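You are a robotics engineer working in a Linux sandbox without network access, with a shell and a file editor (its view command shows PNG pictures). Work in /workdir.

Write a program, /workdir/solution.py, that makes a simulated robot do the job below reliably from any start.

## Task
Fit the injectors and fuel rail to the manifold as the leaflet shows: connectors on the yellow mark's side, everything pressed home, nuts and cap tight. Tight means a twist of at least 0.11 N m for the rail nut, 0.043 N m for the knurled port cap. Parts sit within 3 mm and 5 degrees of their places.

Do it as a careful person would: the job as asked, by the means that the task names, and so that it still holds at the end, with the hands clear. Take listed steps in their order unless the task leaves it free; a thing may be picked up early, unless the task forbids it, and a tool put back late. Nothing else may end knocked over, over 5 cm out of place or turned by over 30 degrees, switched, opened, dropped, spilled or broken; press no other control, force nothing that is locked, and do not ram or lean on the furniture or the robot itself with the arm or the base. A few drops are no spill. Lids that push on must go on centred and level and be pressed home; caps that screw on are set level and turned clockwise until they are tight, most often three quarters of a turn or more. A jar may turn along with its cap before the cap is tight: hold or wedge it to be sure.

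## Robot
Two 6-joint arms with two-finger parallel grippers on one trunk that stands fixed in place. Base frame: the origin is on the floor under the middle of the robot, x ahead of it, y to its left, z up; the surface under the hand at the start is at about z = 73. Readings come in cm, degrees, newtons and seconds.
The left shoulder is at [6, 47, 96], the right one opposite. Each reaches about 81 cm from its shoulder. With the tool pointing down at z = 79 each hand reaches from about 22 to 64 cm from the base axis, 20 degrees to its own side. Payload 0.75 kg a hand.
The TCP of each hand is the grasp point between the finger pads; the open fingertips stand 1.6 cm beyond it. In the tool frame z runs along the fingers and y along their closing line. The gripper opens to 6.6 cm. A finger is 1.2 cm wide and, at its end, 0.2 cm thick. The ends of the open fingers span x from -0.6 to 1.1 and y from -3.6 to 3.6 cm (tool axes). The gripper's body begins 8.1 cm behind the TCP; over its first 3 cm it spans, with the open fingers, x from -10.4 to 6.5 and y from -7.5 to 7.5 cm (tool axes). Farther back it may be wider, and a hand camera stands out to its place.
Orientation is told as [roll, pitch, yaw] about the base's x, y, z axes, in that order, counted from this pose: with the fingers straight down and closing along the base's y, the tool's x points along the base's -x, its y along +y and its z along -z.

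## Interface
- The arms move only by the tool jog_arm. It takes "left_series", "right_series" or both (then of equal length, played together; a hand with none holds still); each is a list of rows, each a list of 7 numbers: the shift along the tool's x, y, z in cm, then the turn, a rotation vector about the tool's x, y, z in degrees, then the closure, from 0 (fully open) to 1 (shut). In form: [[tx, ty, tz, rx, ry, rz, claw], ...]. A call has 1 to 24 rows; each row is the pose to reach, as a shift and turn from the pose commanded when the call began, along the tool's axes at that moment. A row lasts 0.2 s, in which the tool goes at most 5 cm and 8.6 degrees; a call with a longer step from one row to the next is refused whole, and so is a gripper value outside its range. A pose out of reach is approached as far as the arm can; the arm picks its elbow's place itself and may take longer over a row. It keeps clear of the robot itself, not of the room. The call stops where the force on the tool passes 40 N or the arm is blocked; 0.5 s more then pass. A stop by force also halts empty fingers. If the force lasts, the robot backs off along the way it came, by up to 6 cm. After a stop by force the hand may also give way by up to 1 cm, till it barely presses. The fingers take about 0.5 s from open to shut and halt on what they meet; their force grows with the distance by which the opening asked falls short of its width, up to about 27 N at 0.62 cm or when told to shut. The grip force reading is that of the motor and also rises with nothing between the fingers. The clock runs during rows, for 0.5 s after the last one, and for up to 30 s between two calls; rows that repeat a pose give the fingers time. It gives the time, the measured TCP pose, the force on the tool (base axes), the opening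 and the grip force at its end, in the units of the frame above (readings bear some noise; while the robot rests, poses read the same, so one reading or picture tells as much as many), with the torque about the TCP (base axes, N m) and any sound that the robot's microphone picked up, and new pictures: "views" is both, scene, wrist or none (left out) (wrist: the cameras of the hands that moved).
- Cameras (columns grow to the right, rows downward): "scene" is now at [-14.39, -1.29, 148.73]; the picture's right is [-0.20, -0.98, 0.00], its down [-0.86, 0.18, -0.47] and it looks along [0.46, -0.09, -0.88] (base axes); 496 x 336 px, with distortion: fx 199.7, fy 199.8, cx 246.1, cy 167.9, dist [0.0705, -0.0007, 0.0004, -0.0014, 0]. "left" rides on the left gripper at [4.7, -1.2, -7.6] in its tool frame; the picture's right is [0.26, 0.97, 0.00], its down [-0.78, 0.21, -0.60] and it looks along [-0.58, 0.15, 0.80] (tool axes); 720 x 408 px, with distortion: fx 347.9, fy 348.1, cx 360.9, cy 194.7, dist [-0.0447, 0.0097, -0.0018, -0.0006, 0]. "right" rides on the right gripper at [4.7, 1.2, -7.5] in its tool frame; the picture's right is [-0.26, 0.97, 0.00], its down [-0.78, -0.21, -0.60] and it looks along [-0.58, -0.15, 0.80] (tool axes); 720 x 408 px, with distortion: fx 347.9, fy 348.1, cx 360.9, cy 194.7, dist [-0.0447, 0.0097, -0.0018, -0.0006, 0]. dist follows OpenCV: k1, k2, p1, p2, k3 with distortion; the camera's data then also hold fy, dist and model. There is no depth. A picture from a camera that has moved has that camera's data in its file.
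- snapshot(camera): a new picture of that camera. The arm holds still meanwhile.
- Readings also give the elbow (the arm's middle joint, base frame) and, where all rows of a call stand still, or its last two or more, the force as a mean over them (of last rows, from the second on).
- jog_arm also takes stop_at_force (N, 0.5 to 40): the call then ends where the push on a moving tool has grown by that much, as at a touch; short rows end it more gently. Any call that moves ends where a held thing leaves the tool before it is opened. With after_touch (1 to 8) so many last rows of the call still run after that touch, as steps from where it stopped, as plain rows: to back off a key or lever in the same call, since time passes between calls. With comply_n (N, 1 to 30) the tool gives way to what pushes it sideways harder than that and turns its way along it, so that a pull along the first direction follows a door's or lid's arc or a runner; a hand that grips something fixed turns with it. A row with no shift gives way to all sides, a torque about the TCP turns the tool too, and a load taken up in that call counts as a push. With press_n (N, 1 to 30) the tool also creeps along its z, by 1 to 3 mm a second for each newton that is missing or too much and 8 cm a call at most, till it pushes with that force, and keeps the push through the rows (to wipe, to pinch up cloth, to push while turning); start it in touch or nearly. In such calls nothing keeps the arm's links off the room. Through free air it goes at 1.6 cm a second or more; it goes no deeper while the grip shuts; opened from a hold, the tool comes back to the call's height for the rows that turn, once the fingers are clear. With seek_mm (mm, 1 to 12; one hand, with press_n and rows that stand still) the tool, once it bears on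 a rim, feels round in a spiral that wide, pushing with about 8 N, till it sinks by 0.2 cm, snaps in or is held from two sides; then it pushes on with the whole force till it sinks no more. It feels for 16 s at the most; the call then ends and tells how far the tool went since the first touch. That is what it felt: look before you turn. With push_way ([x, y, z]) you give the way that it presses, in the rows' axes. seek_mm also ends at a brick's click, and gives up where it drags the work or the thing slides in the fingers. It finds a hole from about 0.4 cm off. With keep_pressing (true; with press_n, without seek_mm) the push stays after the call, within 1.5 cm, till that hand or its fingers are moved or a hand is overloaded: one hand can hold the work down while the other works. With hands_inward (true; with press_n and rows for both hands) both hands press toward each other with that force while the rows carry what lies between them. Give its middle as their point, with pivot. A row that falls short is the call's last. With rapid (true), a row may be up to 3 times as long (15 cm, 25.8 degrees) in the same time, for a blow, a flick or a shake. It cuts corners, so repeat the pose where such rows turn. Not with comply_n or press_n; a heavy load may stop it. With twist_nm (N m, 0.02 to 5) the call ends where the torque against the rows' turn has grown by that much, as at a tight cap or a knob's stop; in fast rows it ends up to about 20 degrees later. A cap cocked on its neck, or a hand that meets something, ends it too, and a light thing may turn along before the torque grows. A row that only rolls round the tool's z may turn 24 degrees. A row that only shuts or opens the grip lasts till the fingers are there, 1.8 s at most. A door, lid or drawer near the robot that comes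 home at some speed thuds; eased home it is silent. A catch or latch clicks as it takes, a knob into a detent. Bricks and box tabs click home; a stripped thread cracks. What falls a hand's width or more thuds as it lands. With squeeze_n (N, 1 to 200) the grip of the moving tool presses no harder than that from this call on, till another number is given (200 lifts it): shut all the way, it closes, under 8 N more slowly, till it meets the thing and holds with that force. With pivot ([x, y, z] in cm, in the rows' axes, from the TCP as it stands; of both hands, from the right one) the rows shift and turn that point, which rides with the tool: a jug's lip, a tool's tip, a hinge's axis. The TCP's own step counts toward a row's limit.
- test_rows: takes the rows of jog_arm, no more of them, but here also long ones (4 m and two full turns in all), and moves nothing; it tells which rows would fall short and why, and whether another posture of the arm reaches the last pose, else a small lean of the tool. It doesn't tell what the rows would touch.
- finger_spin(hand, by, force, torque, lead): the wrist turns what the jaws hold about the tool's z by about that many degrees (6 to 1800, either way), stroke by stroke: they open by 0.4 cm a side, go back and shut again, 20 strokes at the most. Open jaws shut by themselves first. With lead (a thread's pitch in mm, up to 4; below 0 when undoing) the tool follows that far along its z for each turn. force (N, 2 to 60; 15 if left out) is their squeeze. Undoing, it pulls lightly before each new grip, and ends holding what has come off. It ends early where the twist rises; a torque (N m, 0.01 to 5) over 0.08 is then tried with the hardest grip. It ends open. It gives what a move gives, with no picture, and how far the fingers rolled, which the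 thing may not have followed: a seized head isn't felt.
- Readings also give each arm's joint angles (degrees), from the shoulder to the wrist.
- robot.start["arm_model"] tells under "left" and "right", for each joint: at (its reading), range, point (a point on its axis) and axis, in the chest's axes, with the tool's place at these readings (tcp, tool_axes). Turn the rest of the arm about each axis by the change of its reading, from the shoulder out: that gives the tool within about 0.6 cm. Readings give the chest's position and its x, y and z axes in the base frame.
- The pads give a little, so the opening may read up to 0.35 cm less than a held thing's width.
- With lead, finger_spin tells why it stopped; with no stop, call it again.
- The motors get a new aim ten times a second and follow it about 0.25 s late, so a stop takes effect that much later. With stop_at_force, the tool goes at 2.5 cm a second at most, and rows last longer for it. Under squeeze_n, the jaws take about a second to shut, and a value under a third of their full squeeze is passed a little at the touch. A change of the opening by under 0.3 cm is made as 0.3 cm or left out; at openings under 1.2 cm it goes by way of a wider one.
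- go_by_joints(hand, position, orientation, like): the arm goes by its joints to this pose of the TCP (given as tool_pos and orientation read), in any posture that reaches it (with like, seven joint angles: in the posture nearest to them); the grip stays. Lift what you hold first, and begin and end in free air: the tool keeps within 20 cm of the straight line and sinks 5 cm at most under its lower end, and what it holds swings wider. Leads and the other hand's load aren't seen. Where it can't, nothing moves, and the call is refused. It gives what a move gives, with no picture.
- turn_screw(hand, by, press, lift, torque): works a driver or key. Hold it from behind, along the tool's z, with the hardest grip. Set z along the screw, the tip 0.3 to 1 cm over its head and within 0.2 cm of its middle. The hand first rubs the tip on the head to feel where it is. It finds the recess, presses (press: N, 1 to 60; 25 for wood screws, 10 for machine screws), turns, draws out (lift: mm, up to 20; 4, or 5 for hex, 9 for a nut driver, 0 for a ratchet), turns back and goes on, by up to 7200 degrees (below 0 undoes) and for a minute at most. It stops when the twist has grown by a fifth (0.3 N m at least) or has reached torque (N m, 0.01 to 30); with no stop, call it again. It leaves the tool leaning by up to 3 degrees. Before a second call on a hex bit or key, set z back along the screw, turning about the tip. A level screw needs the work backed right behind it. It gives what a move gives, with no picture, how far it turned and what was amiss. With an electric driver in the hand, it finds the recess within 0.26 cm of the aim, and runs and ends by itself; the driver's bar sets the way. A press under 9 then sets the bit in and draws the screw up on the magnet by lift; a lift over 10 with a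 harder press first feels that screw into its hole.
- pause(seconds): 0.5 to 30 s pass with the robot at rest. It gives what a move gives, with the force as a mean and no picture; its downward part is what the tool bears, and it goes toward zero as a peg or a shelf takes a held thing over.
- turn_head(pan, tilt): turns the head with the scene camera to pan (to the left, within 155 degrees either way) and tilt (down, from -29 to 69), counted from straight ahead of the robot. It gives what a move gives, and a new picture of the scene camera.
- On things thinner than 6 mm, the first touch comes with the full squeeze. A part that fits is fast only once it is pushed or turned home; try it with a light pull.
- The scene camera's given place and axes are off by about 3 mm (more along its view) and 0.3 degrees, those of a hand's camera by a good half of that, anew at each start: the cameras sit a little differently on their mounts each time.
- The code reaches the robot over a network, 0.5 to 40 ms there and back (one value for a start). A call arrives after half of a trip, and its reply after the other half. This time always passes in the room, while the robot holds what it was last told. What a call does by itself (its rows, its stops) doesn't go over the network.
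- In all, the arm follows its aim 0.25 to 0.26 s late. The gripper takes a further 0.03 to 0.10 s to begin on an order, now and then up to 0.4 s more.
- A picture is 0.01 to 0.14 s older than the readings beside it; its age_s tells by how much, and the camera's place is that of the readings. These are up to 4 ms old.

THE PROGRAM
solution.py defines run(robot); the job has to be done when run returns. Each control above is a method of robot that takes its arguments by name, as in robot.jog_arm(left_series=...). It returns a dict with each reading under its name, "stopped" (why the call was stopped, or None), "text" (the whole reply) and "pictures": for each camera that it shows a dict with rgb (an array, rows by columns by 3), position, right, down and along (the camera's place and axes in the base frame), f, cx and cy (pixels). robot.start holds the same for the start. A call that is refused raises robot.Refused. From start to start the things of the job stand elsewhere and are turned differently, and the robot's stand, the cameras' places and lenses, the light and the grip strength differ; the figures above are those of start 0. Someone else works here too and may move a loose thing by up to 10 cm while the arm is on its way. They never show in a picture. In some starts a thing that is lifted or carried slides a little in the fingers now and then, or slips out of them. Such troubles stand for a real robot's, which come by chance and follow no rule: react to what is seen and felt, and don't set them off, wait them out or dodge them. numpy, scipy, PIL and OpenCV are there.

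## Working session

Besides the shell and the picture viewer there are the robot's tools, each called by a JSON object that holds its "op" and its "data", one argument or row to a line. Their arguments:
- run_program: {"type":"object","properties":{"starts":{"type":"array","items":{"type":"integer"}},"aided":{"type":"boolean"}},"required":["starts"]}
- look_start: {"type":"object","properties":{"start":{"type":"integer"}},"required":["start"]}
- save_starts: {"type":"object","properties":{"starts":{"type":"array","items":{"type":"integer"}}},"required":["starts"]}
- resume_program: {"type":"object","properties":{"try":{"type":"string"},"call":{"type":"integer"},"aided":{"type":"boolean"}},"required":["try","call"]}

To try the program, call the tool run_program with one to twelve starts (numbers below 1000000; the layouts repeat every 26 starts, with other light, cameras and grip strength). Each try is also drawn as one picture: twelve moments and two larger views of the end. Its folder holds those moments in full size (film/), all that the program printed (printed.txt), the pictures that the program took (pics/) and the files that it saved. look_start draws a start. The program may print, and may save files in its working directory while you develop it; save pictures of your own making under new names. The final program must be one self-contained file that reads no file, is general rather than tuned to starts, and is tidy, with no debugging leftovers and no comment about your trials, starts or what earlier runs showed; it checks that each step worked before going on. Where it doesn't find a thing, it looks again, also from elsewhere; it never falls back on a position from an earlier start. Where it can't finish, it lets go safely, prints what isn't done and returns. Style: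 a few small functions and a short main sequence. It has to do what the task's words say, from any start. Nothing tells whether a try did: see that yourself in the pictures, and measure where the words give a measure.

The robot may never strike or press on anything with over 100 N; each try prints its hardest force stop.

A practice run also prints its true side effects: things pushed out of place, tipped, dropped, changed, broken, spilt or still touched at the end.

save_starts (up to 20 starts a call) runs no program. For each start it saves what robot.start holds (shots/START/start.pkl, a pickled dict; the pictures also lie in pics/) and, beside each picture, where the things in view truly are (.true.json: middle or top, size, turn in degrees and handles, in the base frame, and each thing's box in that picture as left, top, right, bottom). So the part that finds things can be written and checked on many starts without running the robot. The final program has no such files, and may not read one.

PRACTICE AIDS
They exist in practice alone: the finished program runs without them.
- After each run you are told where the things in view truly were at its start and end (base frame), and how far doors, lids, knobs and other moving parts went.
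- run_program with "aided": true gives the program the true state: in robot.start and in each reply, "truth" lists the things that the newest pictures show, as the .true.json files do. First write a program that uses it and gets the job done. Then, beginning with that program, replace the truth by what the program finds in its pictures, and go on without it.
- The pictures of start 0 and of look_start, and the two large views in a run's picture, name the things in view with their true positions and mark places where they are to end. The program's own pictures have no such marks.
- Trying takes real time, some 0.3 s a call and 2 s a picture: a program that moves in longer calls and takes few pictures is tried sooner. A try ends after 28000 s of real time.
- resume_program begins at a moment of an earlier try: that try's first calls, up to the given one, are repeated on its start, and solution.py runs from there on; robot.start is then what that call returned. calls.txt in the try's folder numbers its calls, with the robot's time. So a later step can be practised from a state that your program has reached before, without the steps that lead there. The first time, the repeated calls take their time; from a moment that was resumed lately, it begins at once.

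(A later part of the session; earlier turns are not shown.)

```bash
cd /workdir && cat src/d_kinds* src/e_arm* src/f_bench*
```

```text
# ---------------------------------------------------------------- the kinds of things, and where they are

PAD_X, TIP_Z = 0.37, 1.65       # middle of the fingertips' edge, in the tool frame
SLACK = 1.0     # how much wider than a thing the fingers open


def hold(frame, width, below=9, depth=0.45, sides=(0,), is_spare=False):
    """The grips that pinch a thing squarely across the z axis of a frame.

    The fingertips reach past the frame's origin by at most depth, and along its axis by at most below.
    Spare grips only serve to move the thing on the table.
    """
    pitch, roll, side = grid(np.arange(0, 151, 7.5), (0, 180), sides)
    sin, cos = np.sin(np.radians(pitch)), np.cos(np.radians(pitch))
    deep = np.clip((below - 0.5 * sin) / np.maximum(cos, 0.1), 0.2, depth)
    grips = np.recarray(len(pitch), [("pose", float, (4, 4)), ("width", float), ("skew", float), ("is_spare", bool)])
    grips.pose = frame @ rz(side) @ ry(-pitch) @ DOWN @ rz(roll) @ at(-PAD_X, 0, deep - TIP_Z)
    grips.width, grips.skew, grips.is_spare = width, 0, is_spare
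    return grips


@dataclass(eq=False)
class Kind:
    name: str
    shape: Shape
    colour: str                 # the colour by which it is spotted
    count: int = 1
    rests: tuple = (EYE,)       # the ways it can lie on the table
    holds: tuple = ()
    steady: int = 1             # how many of the rests are fit to put it down in
    squeeze: float = 200
    is_round: bool = True

    @cached_property
    def size(self):
        return apart(*self.shape.bounds)

    @cached_property
    def patch(self):
        """Middle and visible area of the part that has the telling colour."""
        points, _, colours = self.shape.skin
        points = points[colours == list(COLOURS).index(self.colour)]
        return points.mean(0), len(points) * self.shape.step ** 2 / 4

    @cached_property
    def grips(self):
        return self.keeping_clear(self.holds)

    def keeping_clear(self, holds):
        """Those grips of the holds in which the open hand keeps clear of the thing itself."""
        grips = np.concatenate(holds).view(np.recarray)
        gaps = np.zeros(len(grips))
        for width in set(grips.width):
            alike, (points, radii) = grips.width == width, hand_balls(width + SLACK)
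            gaps[alike] = (self.shape.distance(carry(grips.pose[alike], points)) - radii).min(1)
        return grips[gaps > -0.12]

    def strewn(self, n, rests=None):
        """So many poses at rest on the table, about the origin, turned at random."""
        rests = np.array(self.rests if rests is None else rests) @ at(-self.shape.middle * UP)
        rests = at(0, 0, TABLE - carry(rests, self.shape.corners)[..., 2].min(1)) @ rests
        return rz(RANDOM.uniform(0, 360, n)) @ RANDOM.choice(rests, n)


TWO_WAYS, THREE_WAYS = (EYE, rx(90)), (EYE, rx(90), rx(180))
MANIFOLD = Kind("manifold", manifold_shape(), "yellow")
LEAFLET = Kind("leaflet", leaflet_shape(), "white")
BOARD = Kind("board", board_shape(), "wood")
RAIL = Kind("rail", rail_shape(), "red", is_round=False,
            holds=[hold(at(0, y, 2.4), 2.2, depth=0.6 if y else 1.1, sides=(90, -90)) for y in range(-4, 5)])
REGULATOR = Kind("regulator", regulator_shape(), "brass", 1, rx((78, 107, 90, 45, 135, 0)),
                 [hold(at(0, 0, 2.4), 4.15, depth=0.9)], steady=2)
INJECTOR = Kind("injector", injector_shape(), "green", 4, (*rx((90, -90) * 2) @ rz((0, 0, -40, 40)), ry(-62), EYE),
                [hold(at(0, 0, 6.3), 1.25, sides=range(0, 360, 15)),
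                 hold(at(0, 0, 2.45), 1.65, depth=0.35, sides=np.r_[75:106:15, 255:286:15], is_spare=True),
                 hold(at(0, 0, 0.8), 0.85, depth=0.3, sides=np.r_[60:121:15, 240:301:15], is_spare=True),
                 hold(at(-1.88, 0, 4.6) @ ry(110), 1.1, depth=0.35, sides=(90, -90), is_spare=True)],
                steady=2, is_round=False)
SEAL = Kind("seal", ring_shape("orange", 0.915, 1.08, 0.455), "orange", 4, TWO_WAYS,
            [hold(at(0, 0, 0.85), 1.85, 0.38)], squeeze=4)
SPACER = Kind("spacer", ring_shape("light", 0.9, 2.45, 0.41), "light", 2, TWO_WAYS, [hold(at(0, 0, 1.7), 1.8)])
NUT = Kind("nut", nut_shape(), "brass", 2, THREE_WAYS, [hold(at(0, 0, 0.68), 1.5, 0.42)], steady=2)
CAP = Kind("cap", cap_shape(), "glossy", 1, THREE_WAYS, [hold(at(0, 0, 1.0), 1.55, 0.6)], steady=2)
LOOSE = (RAIL, BOARD, REGULATOR, INJECTOR, SEAL, SPACER, NUT, CAP)


@dataclass(eq=False)
class Thing:
    kind: Kind
    pose: np.ndarray
    fitted: bool = False
    setbacks: int = 0

    @property
    def shape(self):
        return self.kind.shape

    @property
    def middle(self):
        return carry(self.pose, self.shape.middle)


def base_plate():
    s = Shape(10)
    s.box("dark", (-30, -70, TABLE), (18, 70, 83.5))
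    s.box("dark", (-30, -70, TABLE), (12, 70, 104))
    return Thing(Kind("base", s, "dark"), EYE, True)


def clearance(things, points, radii, cap=3.0, floor=TABLE):
    """The least gap, up to cap, between the table or the things and each set of balls."""
    if len(points) > 500:
        return np.concatenate([clearance(things, half, radii, cap, floor) for half in np.array_split(points, 2)])
    gaps = np.minimum(points[..., 2] - floor, cap + radii)
    columns = np.moveaxis(points, -1, 0).copy()
    low, high = columns - (cap + radii), columns + (cap + radii)
    for thing in things:
        corners = carry(thing.pose, thing.shape.corners)[..., None, None]
        near = ((high > corners.min(0)) & (low < corners.max(0))).all(0)
        if near.any():
            gaps[near] = np.minimum(gaps[near], thing.shape.distance(carry(inv(thing.pose), points[near])))
    return (gaps - radii).min(-1)


def share_of(colour, views, masks, points):
    """For each set of points, the share of their sightings that has this colour."""
    total = count = 0
    for view, mask in zip(views, masks):
        v, u, seen = view.cells(view.project(points))
        weights = seen * mask[v, u] / apart(points, view.eye) * 40
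        total += (weights * cv2.dilate(view.shows(colour), np.ones((5, 5)))[v, u]).mean(-1)
        count += weights.mean(-1)
    return total / (count + 0.5)


def spots(kind, views, things):
    """Places where the pictures agree on a new patch of the kind's colour, the surest first."""
    telling = kind in (INJECTOR, SEAL, RAIL)
    known = [t for t in things if not telling or t.kind in (kind, LEAFLET)]
    masks = [np.all([view.free] + [view.without(t.shape.hulls, t.pose) for t in known], 0) for view in views]
    heights = TABLE + np.arange(0.5, 9 if telling else 4, 0.35)
    places = []
    for view, mask in zip(views, masks):
        _, _, stats, middles = cv2.connectedComponentsWithStats(view.shows(kind.colour) * mask)
        rays = np.stack([view.on_level(middles, z) for z in heights], 1)
        size = stats[:, cv2.CC_STAT_AREA] * (apart(rays[:, 0], view.eye) / view.focus[0]) ** 2 / kind.patch[1]
        places.append(rays[(size > 0.12) & (size < 3) & (np.abs(rays[:, 0, :2] - (54, 0)) < (31, 70)).all(1)])
    places = np.concatenate(places)
    sure = share_of(kind.colour, views, masks, places[:, :, None]) - 0.01 * (heights - TABLE)
    places, sure = places[np.arange(len(places)), sure.argmax(1)], sure.max(1)
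    ring = carry(rz(np.arange(0, 360, 30)), (min(kind.size, 6), 0, 0))
    sure *= np.minimum(2 * share_of("table", views, masks, places[:, None] * (1, 1, 0) + TABLE * UP + ring) + 0.4 * telling, 1)
    while len(places) and sure.max() > 0.25:
        near = apart(places, places[sure.argmax()]) < 0.4 * kind.size + 0.6
        yield np.average(places[near], 0, np.maximum(sure[near], 0) ** 4)
        places, sure = places[~near], sure[~near]


def best_views(views, place, size, things):
    """The few pictures that show most of what is at this place."""
    around = place + RANDOM.uniform((-1, -1, 0), (1, 1, 0.3), (40, 3)) * size / 3
    worth = np.array([(v.sees(around) & ~hidden(around, v.eye, things)).mean() ** 3 / (apart(v.eye, place) + 15)
                      for v in views])
    return [views[k] for k in np.argsort(-worth)[:4] if worth[k] > 0.2 * worth.max()]


def resting_fits(kind, views, place, things):
    """For each way of resting with the telling patch near this place, the poses whose edges match best."""
    heights, steps = np.arange(0, 6, 0.25), np.linspace(-0.1, 0.1, 9) * kind.size
    column = place * (1, 1, 0) + np.outer(TABLE + heights + 0.1, UP)
    ground = heights[np.argmax(clearance(things, column[:, None], np.zeros(1)) > 0)]
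    shifts = at(place * (1, 1, 0) + grid(steps, steps, {0, ground}).T)
    for rest in kind.rests:
        yaws = np.arange(0, 360, 360 if kind.is_round and abs(rest[2, 2]) > 0.99 else 70 / kind.size)
        T = kind.strewn(1, [rest])
        groups = shifts @ rz(yaws)[:, None] @ at(-carry(T, kind.patch[0]) * (1, 1, 0)) @ T
        scores = np.array([sum(edge_scores(view, kind.shape, poses) for view in views) for poses in groups])
        yield from (groups[k, scores[k].argmax()] for k in np.argsort(-scores.max(1))[:2])


def locate(kind, views, place, things):
    """The pose and the score of a thing of this kind whose telling patch is seen near the place."""
    views, n, spread = best_views(views, place, kind.size, things), 1000, 0.06 * kind.size + 0.1
    if not views:
        return EYE, -1.0
    doubts = np.array([(0.4, 0.4, 8, spread, spread, 0.1), (15, 15, 10, spread, spread, spread)])
    starts = []
    for leaning in (0, 1) if kind.size < 10 else (0,):
        poses = kind.strewn(n)
        aside = place - carry(poses, kind.patch[0]) + RANDOM.normal(size=(n, 3)) * spread
        starts.append((search(views, kind.shape, at(aside * (1, 1, leaning)) @ poses, doubts[leaning])[0], leaning))
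    if kind.size < 10:
        starts += [(T, 0) for T in resting_fits(kind, views[:2], carry(starts[0][0], kind.patch[0]), things)]

    def refined(T, leaning):
        T, match = fit_edges(views, kind.shape, T, doubts[leaning] / 2, blockers=things, reaches=(6, 4, 3))
        usual = apart(T[2, :3], kind.rests[0][2, :3]) < 0.3 or kind in (INJECTOR, REGULATOR)
        gaps = clearance(things, carry(T, [kind.shape.middle, *kind.shape.skin[0][:60]])[:, None], np.zeros(1))
        is_free = gaps[0] > 0.3 and np.mean(gaps < -0.4) < 0.15
        score = colour_scores(views, kind.shape, T[None], exact=True)[0]
        return T, score * match * (1 - 0.15 * leaning) * (1 if usual else 0.7) * is_free

    fits = sorted((refined(*start) for start in starts), key=score_of)[-3:]
    rolled = fits[-1][0] @ rz((-36, -24, -12, 12, 24, 36)) if kind is INJECTOR else []
    return max(fits + [refined(T, 1) for T in [*rolled, *(T for T, _ in fits)]], key=score_of)


def find(kind, views, things, mistakes=()):
    """Add the missing things of this kind as far as the pictures show them, the doubtful ones last."""
    def missing():
        return kind.count - sum(t.kind is kind for t in things)

    def add(T, score, least):
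        new = Thing(kind, T)
        if missing() and score > least and all(apart(t.middle, new.middle) > 1.3 for t in [*things, *mistakes]):
            things.append(new)

    fits = []
    for _ in range(2):
        for place in islice(spots(kind, views, things), missing() + 4) if missing() and views else ():
            if missing():
                fits.append(locate(kind, views, place, things))
                add(*fits[-1], 0.3)
    for fit in sorted(fits, key=score_of, reverse=True):
        add(*fit, 0.11)
    note("find", kind.name, "missing", missing(), np.array([f[1] for f in fits])) if fits else 0


def find_upright(views, shape, xs, ys):
    """Search the table for a big thing that roughly faces the robot; gives its pose and score."""
    x, y, yaw = grid(xs, ys, np.arange(-24, 25, 12))
    poses = at(x, y, TABLE) @ rz(yaw)
    scores = np.concatenate([colour_scores(views, shape, part) for part in np.array_split(poses, 10)])
    return search(views, shape, poses[np.argsort(-scores)[:200]], np.array((0.01, 0.01, 5, 1.2, 1.2, 0.01)))


def find_manifold(views):
    """The manifold's pose, and how well its edges match there."""
    shape, doubt = with_table(manifold_shape(), -3.4, 16.4, 11), (0.01, 0.01, 3, 1, 1, 0.01)
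    poses = [find_upright(views, shape, np.arange(x, x + 9, 2), np.arange(-45, 46, 2.5))[0] for x in (28, 38, 48, 58)]
    return max((fit_edges(views, MANIFOLD.shape, T, doubt, reaches=(5, 3)) for T in poses), key=score_of)


def find_leaflet(views, manifold):
    """The pose of the leaflet, which stands somewhere behind the manifold, and its score."""
    x, y, _ = manifold.pose[:3, 3]
    foot = with_table(leaflet_shape(2.5), 0, 21, 3)
    return find_upright(views, foot, x + np.arange(14, 36, 1.5), y + np.arange(-30, 31, 3))


# ---------------------------------------------------------------- an arm with its hand and camera

LIMITS = np.array([(-120, 120), (-95, 68), (24, 170), (-135, 135), (10, 122), (-172, 172)])
PLAY = np.array([0.12, 0.9, 0.35, 0.15, 0.2, 0.15])      # how far each joint trails its aim
STIFFNESS = np.array([1, 4, 3.3, 0.45, 1.2, 0.2])      # N m for each degree
UPPER_ARM, FOREARM, HAND = at(5.955, 0, 30), at(0, 0, 30), at(0, 0, 19.98)
WIDE = 6.6
TOUCH = 11      # an upward force that the joints' friction does not explain


def finger_hulls(opening):
    """Convex pieces of the two fingers, as the hand's camera sees them."""
    blade = [(0.87, 0.04, 1.78), (-0.12, 0, 1.66), (-2.54, 0.67, -5), (2.07, 2.95, -4.5), (-2.54, 3.5, -5),
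             (2.4, 0.6, -4.5)]
    hump = [(x, y, z) for x, z in ((3.2, -4.9), (3.5, -5.7), (3, -6.7), (0, -7), (0, -5)) for y in (0.6, 3)]
    return [np.add(piece, (0, opening / 2, 0)) * (1, side, 1) for piece in (blade, hump) for side in (1, -1)]


def finger_shape(opening):
    s = Shape(0.15)
    for a, b, c, d in (blade[:4] for blade in finger_hulls(opening)[:2]):
        for start, end in ((a, b), (b, b + 0.7 * (c - b)), (a, a + 0.6 * (d - a))):
            s.line(start, end)
    return s


@lru_cache
def hand_balls(opening):
    """Balls that fill the hand, with a margin that grows away from the fingertips: their middles and radii."""
    balls = []
    for back in (0.1, 0.4, 0.7, 1.1, 1.6, 2.2, 3, 4, 5.2, 6.4, 7.6):
        k = min(back, 5.7)
        r = 0.08 + 0.18 * k
        for x, side in product(np.linspace(-0.06 - 0.23 * k, 0.81 + 0.13 * k, 3), (1, -1)):
            balls.append((x, side * (opening / 2 + r + 0.06 * k), TIP_Z - back, r + 0.06 * k))
    balls += [(x, y, -8.4, 2.1) for x, y in product((-1, 0.6), np.linspace(-6.5, 6.5, 8))]      # the fingers' bar
    balls += [(x, y, -11.3, 3) for x, y in product((-9.4, -7, -4, -1), (-1, 1))]       # the motor and its bracket
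    balls += [(x, y, -8.2, 2) for x, y in product((3, 5.4), (-1.2, 1.2))]       # the camera
    balls += [(0, 0, z, 5) for z in (-15.5, -18, -21)]      # the wrist
    return np.array(balls)[:, :3], np.array(balls)[:, 3]


class Arm:
    def __init__(self, robot, side, things, sounds):
        self.robot, self.side, self.things, self.sounds = robot, side, things, sounds
< truncated lines 298-426 >
...ettle" if trail[-1] < 2 * within and min(trail) > 0 else "UNSETTLED", np.array(trail))

    def push(self, point, force, give):
        """Push straight down at a point of the hand or its load, which may sink by give, or till something snaps.

        Gives the lowest height that the tool has reached.
        """
        start, aim, idle = self.pose, self.backward(self.aim), np.clip(self.force[2], 2, 6)
        levers = np.degrees(carry(self.forward(self.q + 0.01 * np.eye(6), self.errors) @ inv(start), point) - point)
        wanted, sounds, lowest = 0, len(self.sounds), start[2, 3]
        trail = []  # dbg
        for _ in range(12):
            wanted += min(4, force + idle - self.force[2])
            sunk = np.clip(start[2, 3] - self.pose[2, 3] + 0.15, 0, give)
            level = aim + self.joints(lifted(-sunk, start)) - self.joints(start)
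            self.send(self.forward(np.tile(level - wanted * levers[:, 2] / STIFFNESS, (3, 1))))
            trail.append((round(self.force[2] - idle), start[2, 3] - self.pose[2, 3]))  # dbg
            lowest = min(lowest, self.pose[2, 3])
            is_hard = self.force[2] - idle > force - 1 or np.linalg.norm(self.force) > 35
            if is_hard or self.reply["stopped"] or len(self.sounds) > sounds:
                break
        note("push", idle, *np.array(trail).T, (self.pose - start)[:2, 3], self.force)
        if not self.reply["stopped"]:
            self.send(self.forward(level - np.outer((0.6, 0.2, 0), wanted * levers[:, 2] / STIFFNESS)))
        return lowest

    def travel(self, T, opening=None):
        """Rise clear of things, then go to a pose by the joints, lifting the arm over whatever is in the way."""
        opening = opening or self.opening
        rises = lifted(np.arange(0, 13, 1.5), self.pose)
        rises = rises[:max(1, np.argmin(np.r_[self.margin(rises) > -3, False]))]
        k = self.room(rises, max(self.opening, opening), cap=1.5).round(2).argmax()
        if k:
            self.slide(rises[k])
        goal, lift = self.joints(T), np.array([0, -7, 0, 0, 0, 0])
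        need = min(2.5, *self.room(np.array([self.pose, T]), opening)) - 0.2
        routes = []
        for up, down in sorted(product(range(6), repeat=2), key=sum):
            stops = [self.q, self.q + up * lift, goal + down * lift, goal]
            path = np.concatenate([np.linspace(a, b, int(np.abs(b - a).max() / 1.5) + 2)[1:]
                                   for a, b in zip(stops, stops[1:])])
            routes.append((self.room(self.forward(path, self.errors), opening).min(), path))
            if routes[-1][0] > need:
                break
        room, path = max(routes, key=lambda route: route[0])
        note("travel room", room, need) if room < 1 else 0
        if room < min(need, 0.3):
            raise Trouble(f"the {self.side} arm has no free way")
        self.opening = opening
        self.follow(path, 2.5 if self.held else 3.5)
        if apart(self.pose[:3, 3], T[:3, 3]) > 3:
            raise Trouble(f"the {self.side} arm fell short of its goal")

    def swing(self, centre, angle, rise=0.0, **options):
        """Turn the tool about the upright line through a point."""
        share = np.linspace(0, 1, 25)[1:, None]
        self.follow(self.joints(twist(share * (0, 0, angle, 0, 0, rise), centre) @ self.pose), 2, **options)

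    def fingers(self, opening, squeeze=200):
        """Open to this width, or with 0 shut with this force."""
        self.opening, self.is_shut = opening or self.opening, not opening
        self.send(np.array([self.aim] * 4), squeeze_n=squeeze)
        self.opening = opening or self.width

    def effort(self, poses, opening, skip=()):
        """How awkward it is to work at each tool pose; infinite if it cannot be done."""
        cost = np.full(poses.shape[:-2], np.inf)
        good = poses[..., 2, 2] < -0.5
        T = poses[good]
        margin = np.min([self.margin(T), self.margin(lifted(3, T)), self.margin(T @ at(0, 0, -5))], 0)
        room = np.where(margin > 0, 0.4, -1)
        for back in (0, 4):
            left = room > -0.5
            if left.any():
                room[left] = np.minimum(room[left], self.room(T[left] @ at(0, 0, -back), opening, skip, 0.4))
        cramped = np.select([room < -0.5, room < -0.15], [np.inf, 6]) + 8 * (0.4 - room) ** 2
        cost[good] = np.maximum(1 - margin / 20, 0) ** 2 + cramped
        return cost

    def stroke_effort(self, poses, opening, skip, count):
        """The worst effort on the way from each pose through the next count poses, which go round in a circle."""
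        cost = self.effort(poses, opening, skip)
        if count:
            q = self.joints(poses)
            cost += (np.abs(np.roll(q, -1, -3) - q).max(-1) / 45) ** 4
        return np.max([np.roll(cost, -k, -2) for k in range(count + 1)], 0)

    def park(self):
        self.travel(at(27, 55 * self.sign, 103) @ DOWN, WIDE)

    # ------------------------------------------------ looking

    def snap(self):
        """A picture by the hand's camera, once the arm has come to rest."""
        self.read(self.robot.pause(seconds=0.5))
        view = View(self.robot.snapshot(camera=self.side)["pictures"][self.side])
        view.pose = self.pose @ self.mount
        view.free = view.without(finger_hulls(self.width), self.pose)
        view.q = self.q
        return view

    def views_from(self, T):
        """A picture from this pose, or none if the hand does not get there."""
        try:
            self.travel(T, WIDE)
        except Trouble as trouble:
            note("no view", trouble)
            return []
        return [self.snap()]

    def viewpoints(self, point, distance, least_room=2.5):
        """Tool poses from which the camera has the point in clear sight, just past the fingertips."""
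        lean, aside, roll = grid((-20, 0, 18, 35, 50), (-20, 0, 20), range(-180, 180, 45))
        toward = point - self.shoulder
        poses = rz(np.degrees(np.arctan2(toward[1], toward[0]))) @ ry(-lean) @ rx(aside) @ DOWN @ rz(roll)
        eye = self.mount[:3, 3]
        poses = at(point) @ poses @ at(-eye - distance * unit((PAD_X, 0, 3.0) - eye))
        eyes = carry(poses, eye)
        poses = poses[(self.margin(poses) > 8) & (unit(eyes - point)[:, 2] > 0.55)]
        if len(poses):
            poses = poses[self.room(poses, WIDE, cap=least_room + 1) > least_room]
        return poses

    def fit_mount(self, views):
        """Find how the camera truly sits on the hand, from where it shows the open fingers."""
        for view in views:
            view.pose, view.free = self.mount, np.ones_like(view.free)
        fingers, _ = fit_edges(views, finger_shape(WIDE), EYE, (0.17, 0.17), self.mount[:3, 3],
                               reaches=(24, 16, 10, 6, 4, 3))
        self.mount = inv(fingers) @ self.mount

    def sight(self, view, manifold):
        """Learn the arm's errors from where a picture shows the manifold."""
        T, tool, known = manifold.pose, self.forward(view.q, self.errors)[:3, 3], len(self.sightings)
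        view.pose = self.forward(view.q, self.errors) @ self.mount
        if known < 4:
            turns = np.r_[[(0, 0, 0)], grid(*[np.linspace(-8, 8, 21)] * 3).T] / (1 if known < 2 else 2)
            poses = at(tool) @ turn(turns) @ at(-tool) @ T
            T = poses[edge_scores(view, manifold.shape, poses).argmax()]
        T, match = fit_edges([view], manifold.shape, T, (2, 0.7), tool, reaches=(12, 8, 5, 3, 3))
        points = view.outline(manifold.shape, T)[0]
        if match < 0.5 or len(points) < 200:
            return
        points = points[RANDOM.permutation(len(points))[:20]]
        self.sightings.append((view.q, carry(manifold.pose @ inv(T), points), unit(carry(inv(view.pose), points))))
        q, points, rays = map(np.array, zip(*self.sightings))
        doubt = np.repeat((1, 4, 0.5, 1.5, 0.1, 0.15), 3)

        def misfit(errors):
            seen = unit(carry(inv(self.forward(q, errors) @ self.mount), points))
            return np.r_[(seen - rays).ravel() / 0.005, errors / doubt]

        self.errors = least_squares(misfit, self.errors, loss="soft_l1").x


# ---------------------------------------------------------------- getting to know the bench

class Bench:
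    """The robot, its arms and all that it knows to be on the table."""

    def __init__(self, robot):
        self.robot, self.things, self.sounds = robot, [base_plate()], []
        self.arms = [Arm(robot, side, self.things, self.sounds) for side in ("left", "right")]
        self.busy = None        # the arm that is over the table
        self.work = None        # the part that is being fitted

    def all(self, kind):
        return [thing for thing in self.things if thing.kind is kind]

    def others(self, thing):
        return [other for other in self.things if other is not thing]

    @property
    def manifold(self):
        return self.all(MANIFOLD)[0]

    def use(self, arm):
        """Only one arm is over the table at a time."""
        if self.busy not in (None, arm):
            self.busy.park()
        self.busy = arm
        return arm

    def overview(self):
        """Find the big things with the head's camera."""
        for arm in self.arms:
            arm.park()
        for pan, tilt in ((0, 50), (-12, 44), (12, 56)):
            views = [View(self.robot.turn_head(pan=pan, tilt=tilt)["pictures"]["scene"])]
            T, match = find_manifold(views)
            if match > 0.56:
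                self.things.append(Thing(MANIFOLD, T, True))
                L, score = find_leaflet(views, self.manifold)
                note("overview", T[:3, 3], match, L[:3, 3], yaw_of(L), score)
                self.things.append(Thing(LEAFLET, L, True))
                return
        raise Trouble("the manifold was not found")

    def calibrate(self, arm):
        """Look at the manifold in many postures, to learn where the hand truly is."""
        self.use(arm)
        targets = carry(self.manifold.pose, grid((2,), (0, 6 * arm.sign), (4,)).T)
        postures = arm.joints(np.concatenate([arm.viewpoints(target, 30, 6) for target in targets]))
        q = postures * (1, 1, 1, 1.5, 1.5, 0.7)
        novelty, views = 1000 - apart(q, np.median(q, 0)), []
        for _ in range(18):
            k = novelty.argmax()
            novelty = np.minimum(novelty, apart(q, q[k]))
            for view in arm.views_from(arm.forward(postures[k], arm.errors)):
                if not views:
                    arm.fit_mount([arm.snap()])
                arm.sight(view, self.manifold)
                views.append(view)
            if len(arm.sightings) == 9:
                break
        else:
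            raise Trouble(f"the {arm.side} camera does not make out the manifold")
        note(arm.side, len(views), arm.errors[:12])
        for view in views:
            view.pose = arm.forward(view.q, arm.errors) @ arm.mount
        return views

    def scan(self, arm):
        """Pictures that show this arm's half of the table twice over."""
        self.use(arm)
        cells = grid(np.arange(23, 78, 3), np.arange(0, 62, 3) * arm.sign, (TABLE + 1,)).T
        cells = cells[apart(cells[:, :2], arm.shoulder[:2]) < 78]
        cells = RANDOM.permutation(cells[clearance(self.things, cells[:, None], np.zeros(1)) > 0.5])
        poses = np.concatenate([arm.viewpoints(cell, 34) for cell in cells[::9]])
        probe, views = arm.snap(), []

        def shown(camera):
            probe.pose = camera
            return probe.sees(cells) & (apart(cells, probe.eye) < 50) & (unit(probe.eye - cells)[:, 2] > 0.5)

        sights = np.array([shown(T @ arm.mount) for T in poses])
        counts = np.zeros(len(cells))
        for _ in range(12):
            gains = sights @ np.select([counts == 0, counts == 1], [1, 0.4])
            k = gains.argmax()
            if gains[k] < 5:
                break
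            for view in arm.views_from(poses[k]):
                views.append(view)
                counts += shown(view.pose) & ~hidden(cells, view.eye, self.things)
            sights[apart(poses[:, :3, 3], poses[k, :3, 3]) < 6] = False
        return views

    def survey(self):
        self.overview()
        views = [view for arm in self.arms for view in self.calibrate(arm) + self.scan(arm)]
        for kind in LOOSE:
            find(kind, views, self.things)

    def look(self, point, distance, skip=None, count=2):
        """Close pictures of a point from different sides, by the arm that is nearest to it."""
        for arm in sorted(self.arms, key=lambda a: apart(a.shoulder, point) - 12 * (a is self.busy)):
            poses = arm.viewpoints(point, distance)
            eyes = carry(poses, arm.mount[:3, 3])
            clear = np.array([not hidden(point[None], eye, self.others(skip), 0.4)[0] for eye in eyes], bool)
            if clear.sum() > 3 or len(poses) > 20:
                break
        else:
            return self.look(point, distance + 5, skip, count) if distance < 40 else []
        self.use(arm)
        rays, views = unit(eyes - point), []
        cost = 100 * (1 - rays[:, 2]) + 200 * ~clear
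        for _ in range(count):
            k = (cost + 0.3 * np.abs(arm.joints(poses) - arm.q).max(1)).argmin()
            views += arm.views_from(poses[k])
            cost += 300 * np.maximum(0.6 - apart(rays, rays[k]), 0)
        return views

    def inspect(self, thing):
        """Look closely at a loose thing to learn its pose; tells whether it is there."""
        kind, fits = thing.kind, []
        views = self.look(thing.middle, 14 + 0.5 * kind.size, thing)
        while len(fits) < 3 and all(score < 0.3 for _, score in fits):
            fits.append(locate(kind, views, carry(thing.pose, kind.patch[0]), self.others(thing)))
        T, score = max(fits, key=score_of)
        if score > 0.19:
            thing.pose = T
        note("inspect", kind.name, np.array([f[1] for f in fits]), T[:3, 3], tilt_of(T), tell(thing))
        return score > 0.19

    def seek(self, kind, near):
        """A loose thing of this kind; one that is not where it was is sought nearby, then all over the table."""
        views, mistakes = [], []
        for _ in range(5):
            if all(thing.fitted for thing in self.all(kind)):
                views = views or [view for arm in self.arms for view in self.scan(arm)]
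                find(kind, views, self.things, mistakes[1:])
            loose = [thing for thing in self.all(kind) if not thing.fitted]
            if not loose:
                break
            thing = min(loose, key=lambda t: (t.setbacks, t is not self.work, apart(t.middle, near)))
            if self.inspect(thing):
                return thing
            self.things.remove(thing)
            find(kind, self.look(np.r_[thing.middle[:2], TABLE + 1], 30, count=3), self.things, mistakes)
            mistakes.append(thing)
        raise Trouble(f"no loose {kind.name} was found")
```

```bash
cd /workdir && sed -n 38,185p src/e_arm.py
```

```text
    balls += [(x, y, -8.4, 2.1) for x, y in product((-1, 0.6), np.linspace(-6.5, 6.5, 8))]      # the fingers' bar
    balls += [(x, y, -11.3, 3) for x, y in product((-9.4, -7, -4, -1), (-1, 1))]       # the motor and its bracket
    balls += [(x, y, -8.2, 2) for x, y in product((3, 5.4), (-1.2, 1.2))]       # the camera
    balls += [(0, 0, z, 5) for z in (-15.5, -18, -21)]      # the wrist
    return np.array(balls)[:, :3], np.array(balls)[:, 3]


class Arm:
    def __init__(self, robot, side, things, sounds):
        self.robot, self.side, self.things, self.sounds = robot, side, things, sounds
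        self.sign = 1 if side == "left" else -1
        self.shoulder = np.array([6, 47 * self.sign, 96.0])
        self.errors = np.zeros(18)      # of the joints' zeros, the shoulder's place and the tool's
        self.sightings = []
        self.opening, self.is_shut, self.held, self.grip = WIDE, False, None, EYE
        self.read(robot.start)
        self.aim = self.read_pose
        self.mount = inv(self.read_pose) @ View(robot.start["pictures"][side]).pose

    # ------------------------------------------------ kinematics

    def forward(self, q, errors=np.zeros(18)):
        a = np.moveaxis(q + errors[:6], -1, 0)
        return (at(self.shoulder) @ twist(errors[6:12]) @ rz(a[0]) @ ry(a[1]) @ UPPER_ARM @ ry(a[2]) @ FOREARM
                @ rz(a[3]) @ ry(a[4]) @ rz(a[5]) @ HAND @ twist(errors[12:]))

    def backward(self, T, errors=np.zeros(18)):
        """Joint angles for a pose; where it is out of reach, the elbow comes out straight."""
        T = inv(at(self.shoulder) @ twist(errors[6:12])) @ T @ inv(HAND @ twist(errors[12:]))
        x, y, z = np.moveaxis(T[..., :3, 3], -1, 0)
        upper, crook, fore = np.hypot(5.955, 30), np.arctan2(5.955, 30), FOREARM[2, 3]
        bend = np.arccos(np.clip((x * x + y * y + z * z - upper ** 2 - fore ** 2) / (2 * upper * fore), -1, 1))
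        rise = np.arctan2(np.hypot(x, y), z) - np.arctan2(fore * np.sin(bend), upper + fore * np.cos(bend))
        q = [np.degrees(a) for a in (np.arctan2(y, x), rise - crook, bend + crook)]
        M = ry(-q[1] - q[2]) @ rz(-q[0]) @ T
        q += [np.degrees(np.arctan2(M[..., 1, 2], M[..., 0, 2])), tilt_of(M),
              np.degrees(np.arctan2(M[..., 2, 1], -M[..., 2, 0]))]
        return np.stack(q, -1) - errors[:6]

    def joints(self, T):
        return self.backward(T, self.errors)

    def margin(self, T):
        """Degrees left to the nearest joint limit; negative if the pose cannot be taken."""
        q = self.joints(T)
        return np.minimum(q - LIMITS[:, 0], LIMITS[:, 1] - q).min(-1)

    @property
    def pose(self):
        return self.forward(self.q, self.errors)

    def room(self, poses, opening=None, skip=(), cap=3.0):
        """The gap that the hand, with what it holds, has at each pose."""
        points, radii = hand_balls(round(self.opening if opening is None else opening, 1))
        if self.held and self.held not in skip:
            load = carry(inv(self.grip), self.held.shape.skin[0][:80])
            points, radii = np.r_[points, load], np.r_[radii, np.zeros(len(load))]
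        things = [t for t in self.things if t is not self.held and t not in skip]
        return clearance(things, carry(poses, points), radii, cap)

    # ------------------------------------------------ moves

    def read(self, reply):
        self.reply = reply
        roll, pitch, yaw = reply[self.side + "_orientation"]
        self.read_pose = at(reply[self.side + "_tool_pos"]) @ rz(yaw) @ ry(pitch) @ rx(roll) @ DOWN
        self.q = self.backward(self.read_pose)
        self.width, self.force = reply[self.side + "_grip_width"], np.array(reply[self.side + "_contact_force"])
        self.sounds += [line for line in reply["text"].splitlines() if line.startswith("heard")]

    def send(self, aims, **options):
        """One call that takes the commanded pose through these aims."""
        claw = 1.0 if self.is_shut else 1 - self.opening / WIDE
        steps = inv(self.aim) @ aims
        rows = np.c_[steps[:, :3, 3], rotation_of(steps), np.full(len(aims), claw)]
        self.read(self.robot.jog_arm(**{self.side + "_series": rows.tolist()}, **options))
        self.aim = self.read_pose if self.reply["stopped"] else aims[-1]
        if self.held:
            self.held.pose = self.pose @ inv(self.grip)
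            if self.width < 0.55 * self.opening:
                lost, self.held = self.held, None
                raise Trouble(f"the {lost.kind.name} slipped from the fingers")

    def nudge(self, *shifts, **options):
        """Shift the commanded pose, row by row, without turning it."""
        self.send(at(np.array(shifts)) @ self.aim, **options)

    def follow(self, path, pace=3.5, **options):
        """Take the joints along a dense path, with each aim a little ahead to make up for friction."""
        aims, changes = [self.backward(self.aim)], np.diff(np.r_[[self.q], path], axis=0)
        lead = aims[0] - self.q
        for q, change in zip(path, changes):
            lead = np.clip(lead + 12 * PLAY * change, -PLAY, PLAY)
            aims.append(q + lead)
        poses = self.forward(np.array(aims))
        steps = inv(poses[:-1]) @ poses[1:]
        effort = np.cumsum(np.maximum(np.linalg.norm(steps[:, :3, 3], axis=1) / pace,
                                      np.linalg.norm(rotation_of(steps), axis=1) / min(7.5, 4 * pace)))
        marks = np.linspace(0, effort[-1], int(effort[-1]) + 2)[1:]
        aims = np.array([np.interp(marks, np.r_[0, effort], joint) for joint in np.transpose(aims)]).T
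        for part in np.array_split(self.forward(aims), (len(aims) + 23) // 24):
            self.send(part, **options)
            if self.reply["stopped"] and "twist_nm" in options:
                return
            if self.reply["stopped"]:
                raise Trouble(f"the {self.side} arm was stopped: {self.reply['stopped']}")
        self.aim = self.forward(aims[-1] + 0.5 * (np.abs(lead) == PLAY) * (self.q - path[-1]))

    def slide(self, T, pace=1.5, **options):
        """Move the tool in a straight line."""
        start, share = self.pose, np.linspace(0, 1, 21)[1:, None]
        way = np.r_[rotation_of(T @ inv(start)), T[:3, 3] - start[:3, 3]]
        path = twist(share * way, start[:3, 3]) @ start
        if self.margin(path).min() < min(self.margin(start), 0) - 6:
            raise Trouble(f"the {self.side} arm cannot reach that far")
        self.follow(self.joints(path), pace, **options)

    def settle(self, T, within=0.07):
        """Come down to the pose again and again, each joint from one side, till the readings agree with it.

        Where the hand bears on something, it stays just above that.
        """
        if apart(self.pose[:3, 3], T[:3, 3]) > 0.9 or np.abs(self.joints(T) - self.q).max() > 3:
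            self.slide(T)
        trail = []  # dbg
        for gain in (0.9, 0.5, 0.4, 0.3, 0.3):
            goal = self.joints(T)
            side = np.where(self.joints(lifted(-1, T)) > goal - 0.03, 1, -1)
            back = side * (2 * PLAY + (0.3, 0.7, 0.4, 0.3, 0.3, 0.2))
            self.send(self.forward(goal + side * PLAY - np.outer((1, 1, 0.4, 0), back)))
            miss = (self.pose - T)[:3, 3]
            trail.append(-self.force[2] if self.force[2] > TOUCH else np.linalg.norm(miss * (1, 1, 0.5)))  # dbg
            if self.force[2] > TOUCH or self.reply["stopped"]:
                T = lifted(miss[2] + 0.1, T)
                continue
            self.aim = at(gain * miss) @ self.aim
            if np.linalg.norm(miss * (1, 1, 0.5)) < within:
                break
        note("settle" if trail[-1] < 2 * within and min(trail) > 0 else "UNSETTLED", np.array(trail))

    def push(self, point, force, give):
        """Push straight down at a point of the hand or its load, which may sink by give, or till something snaps.

        Gives the lowest height that the tool has reached.
        """
        start, aim, idle = self.pose, self.backward(self.aim), np.clip(self.force[2], 2, 6)
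        levers = np.degrees(carry(self.forward(self.q + 0.01 * np.eye(6), self.errors) @ inv(start), point) - point)
        wanted, sounds, lowest = 0, len(self.sounds), start[2, 3]
```

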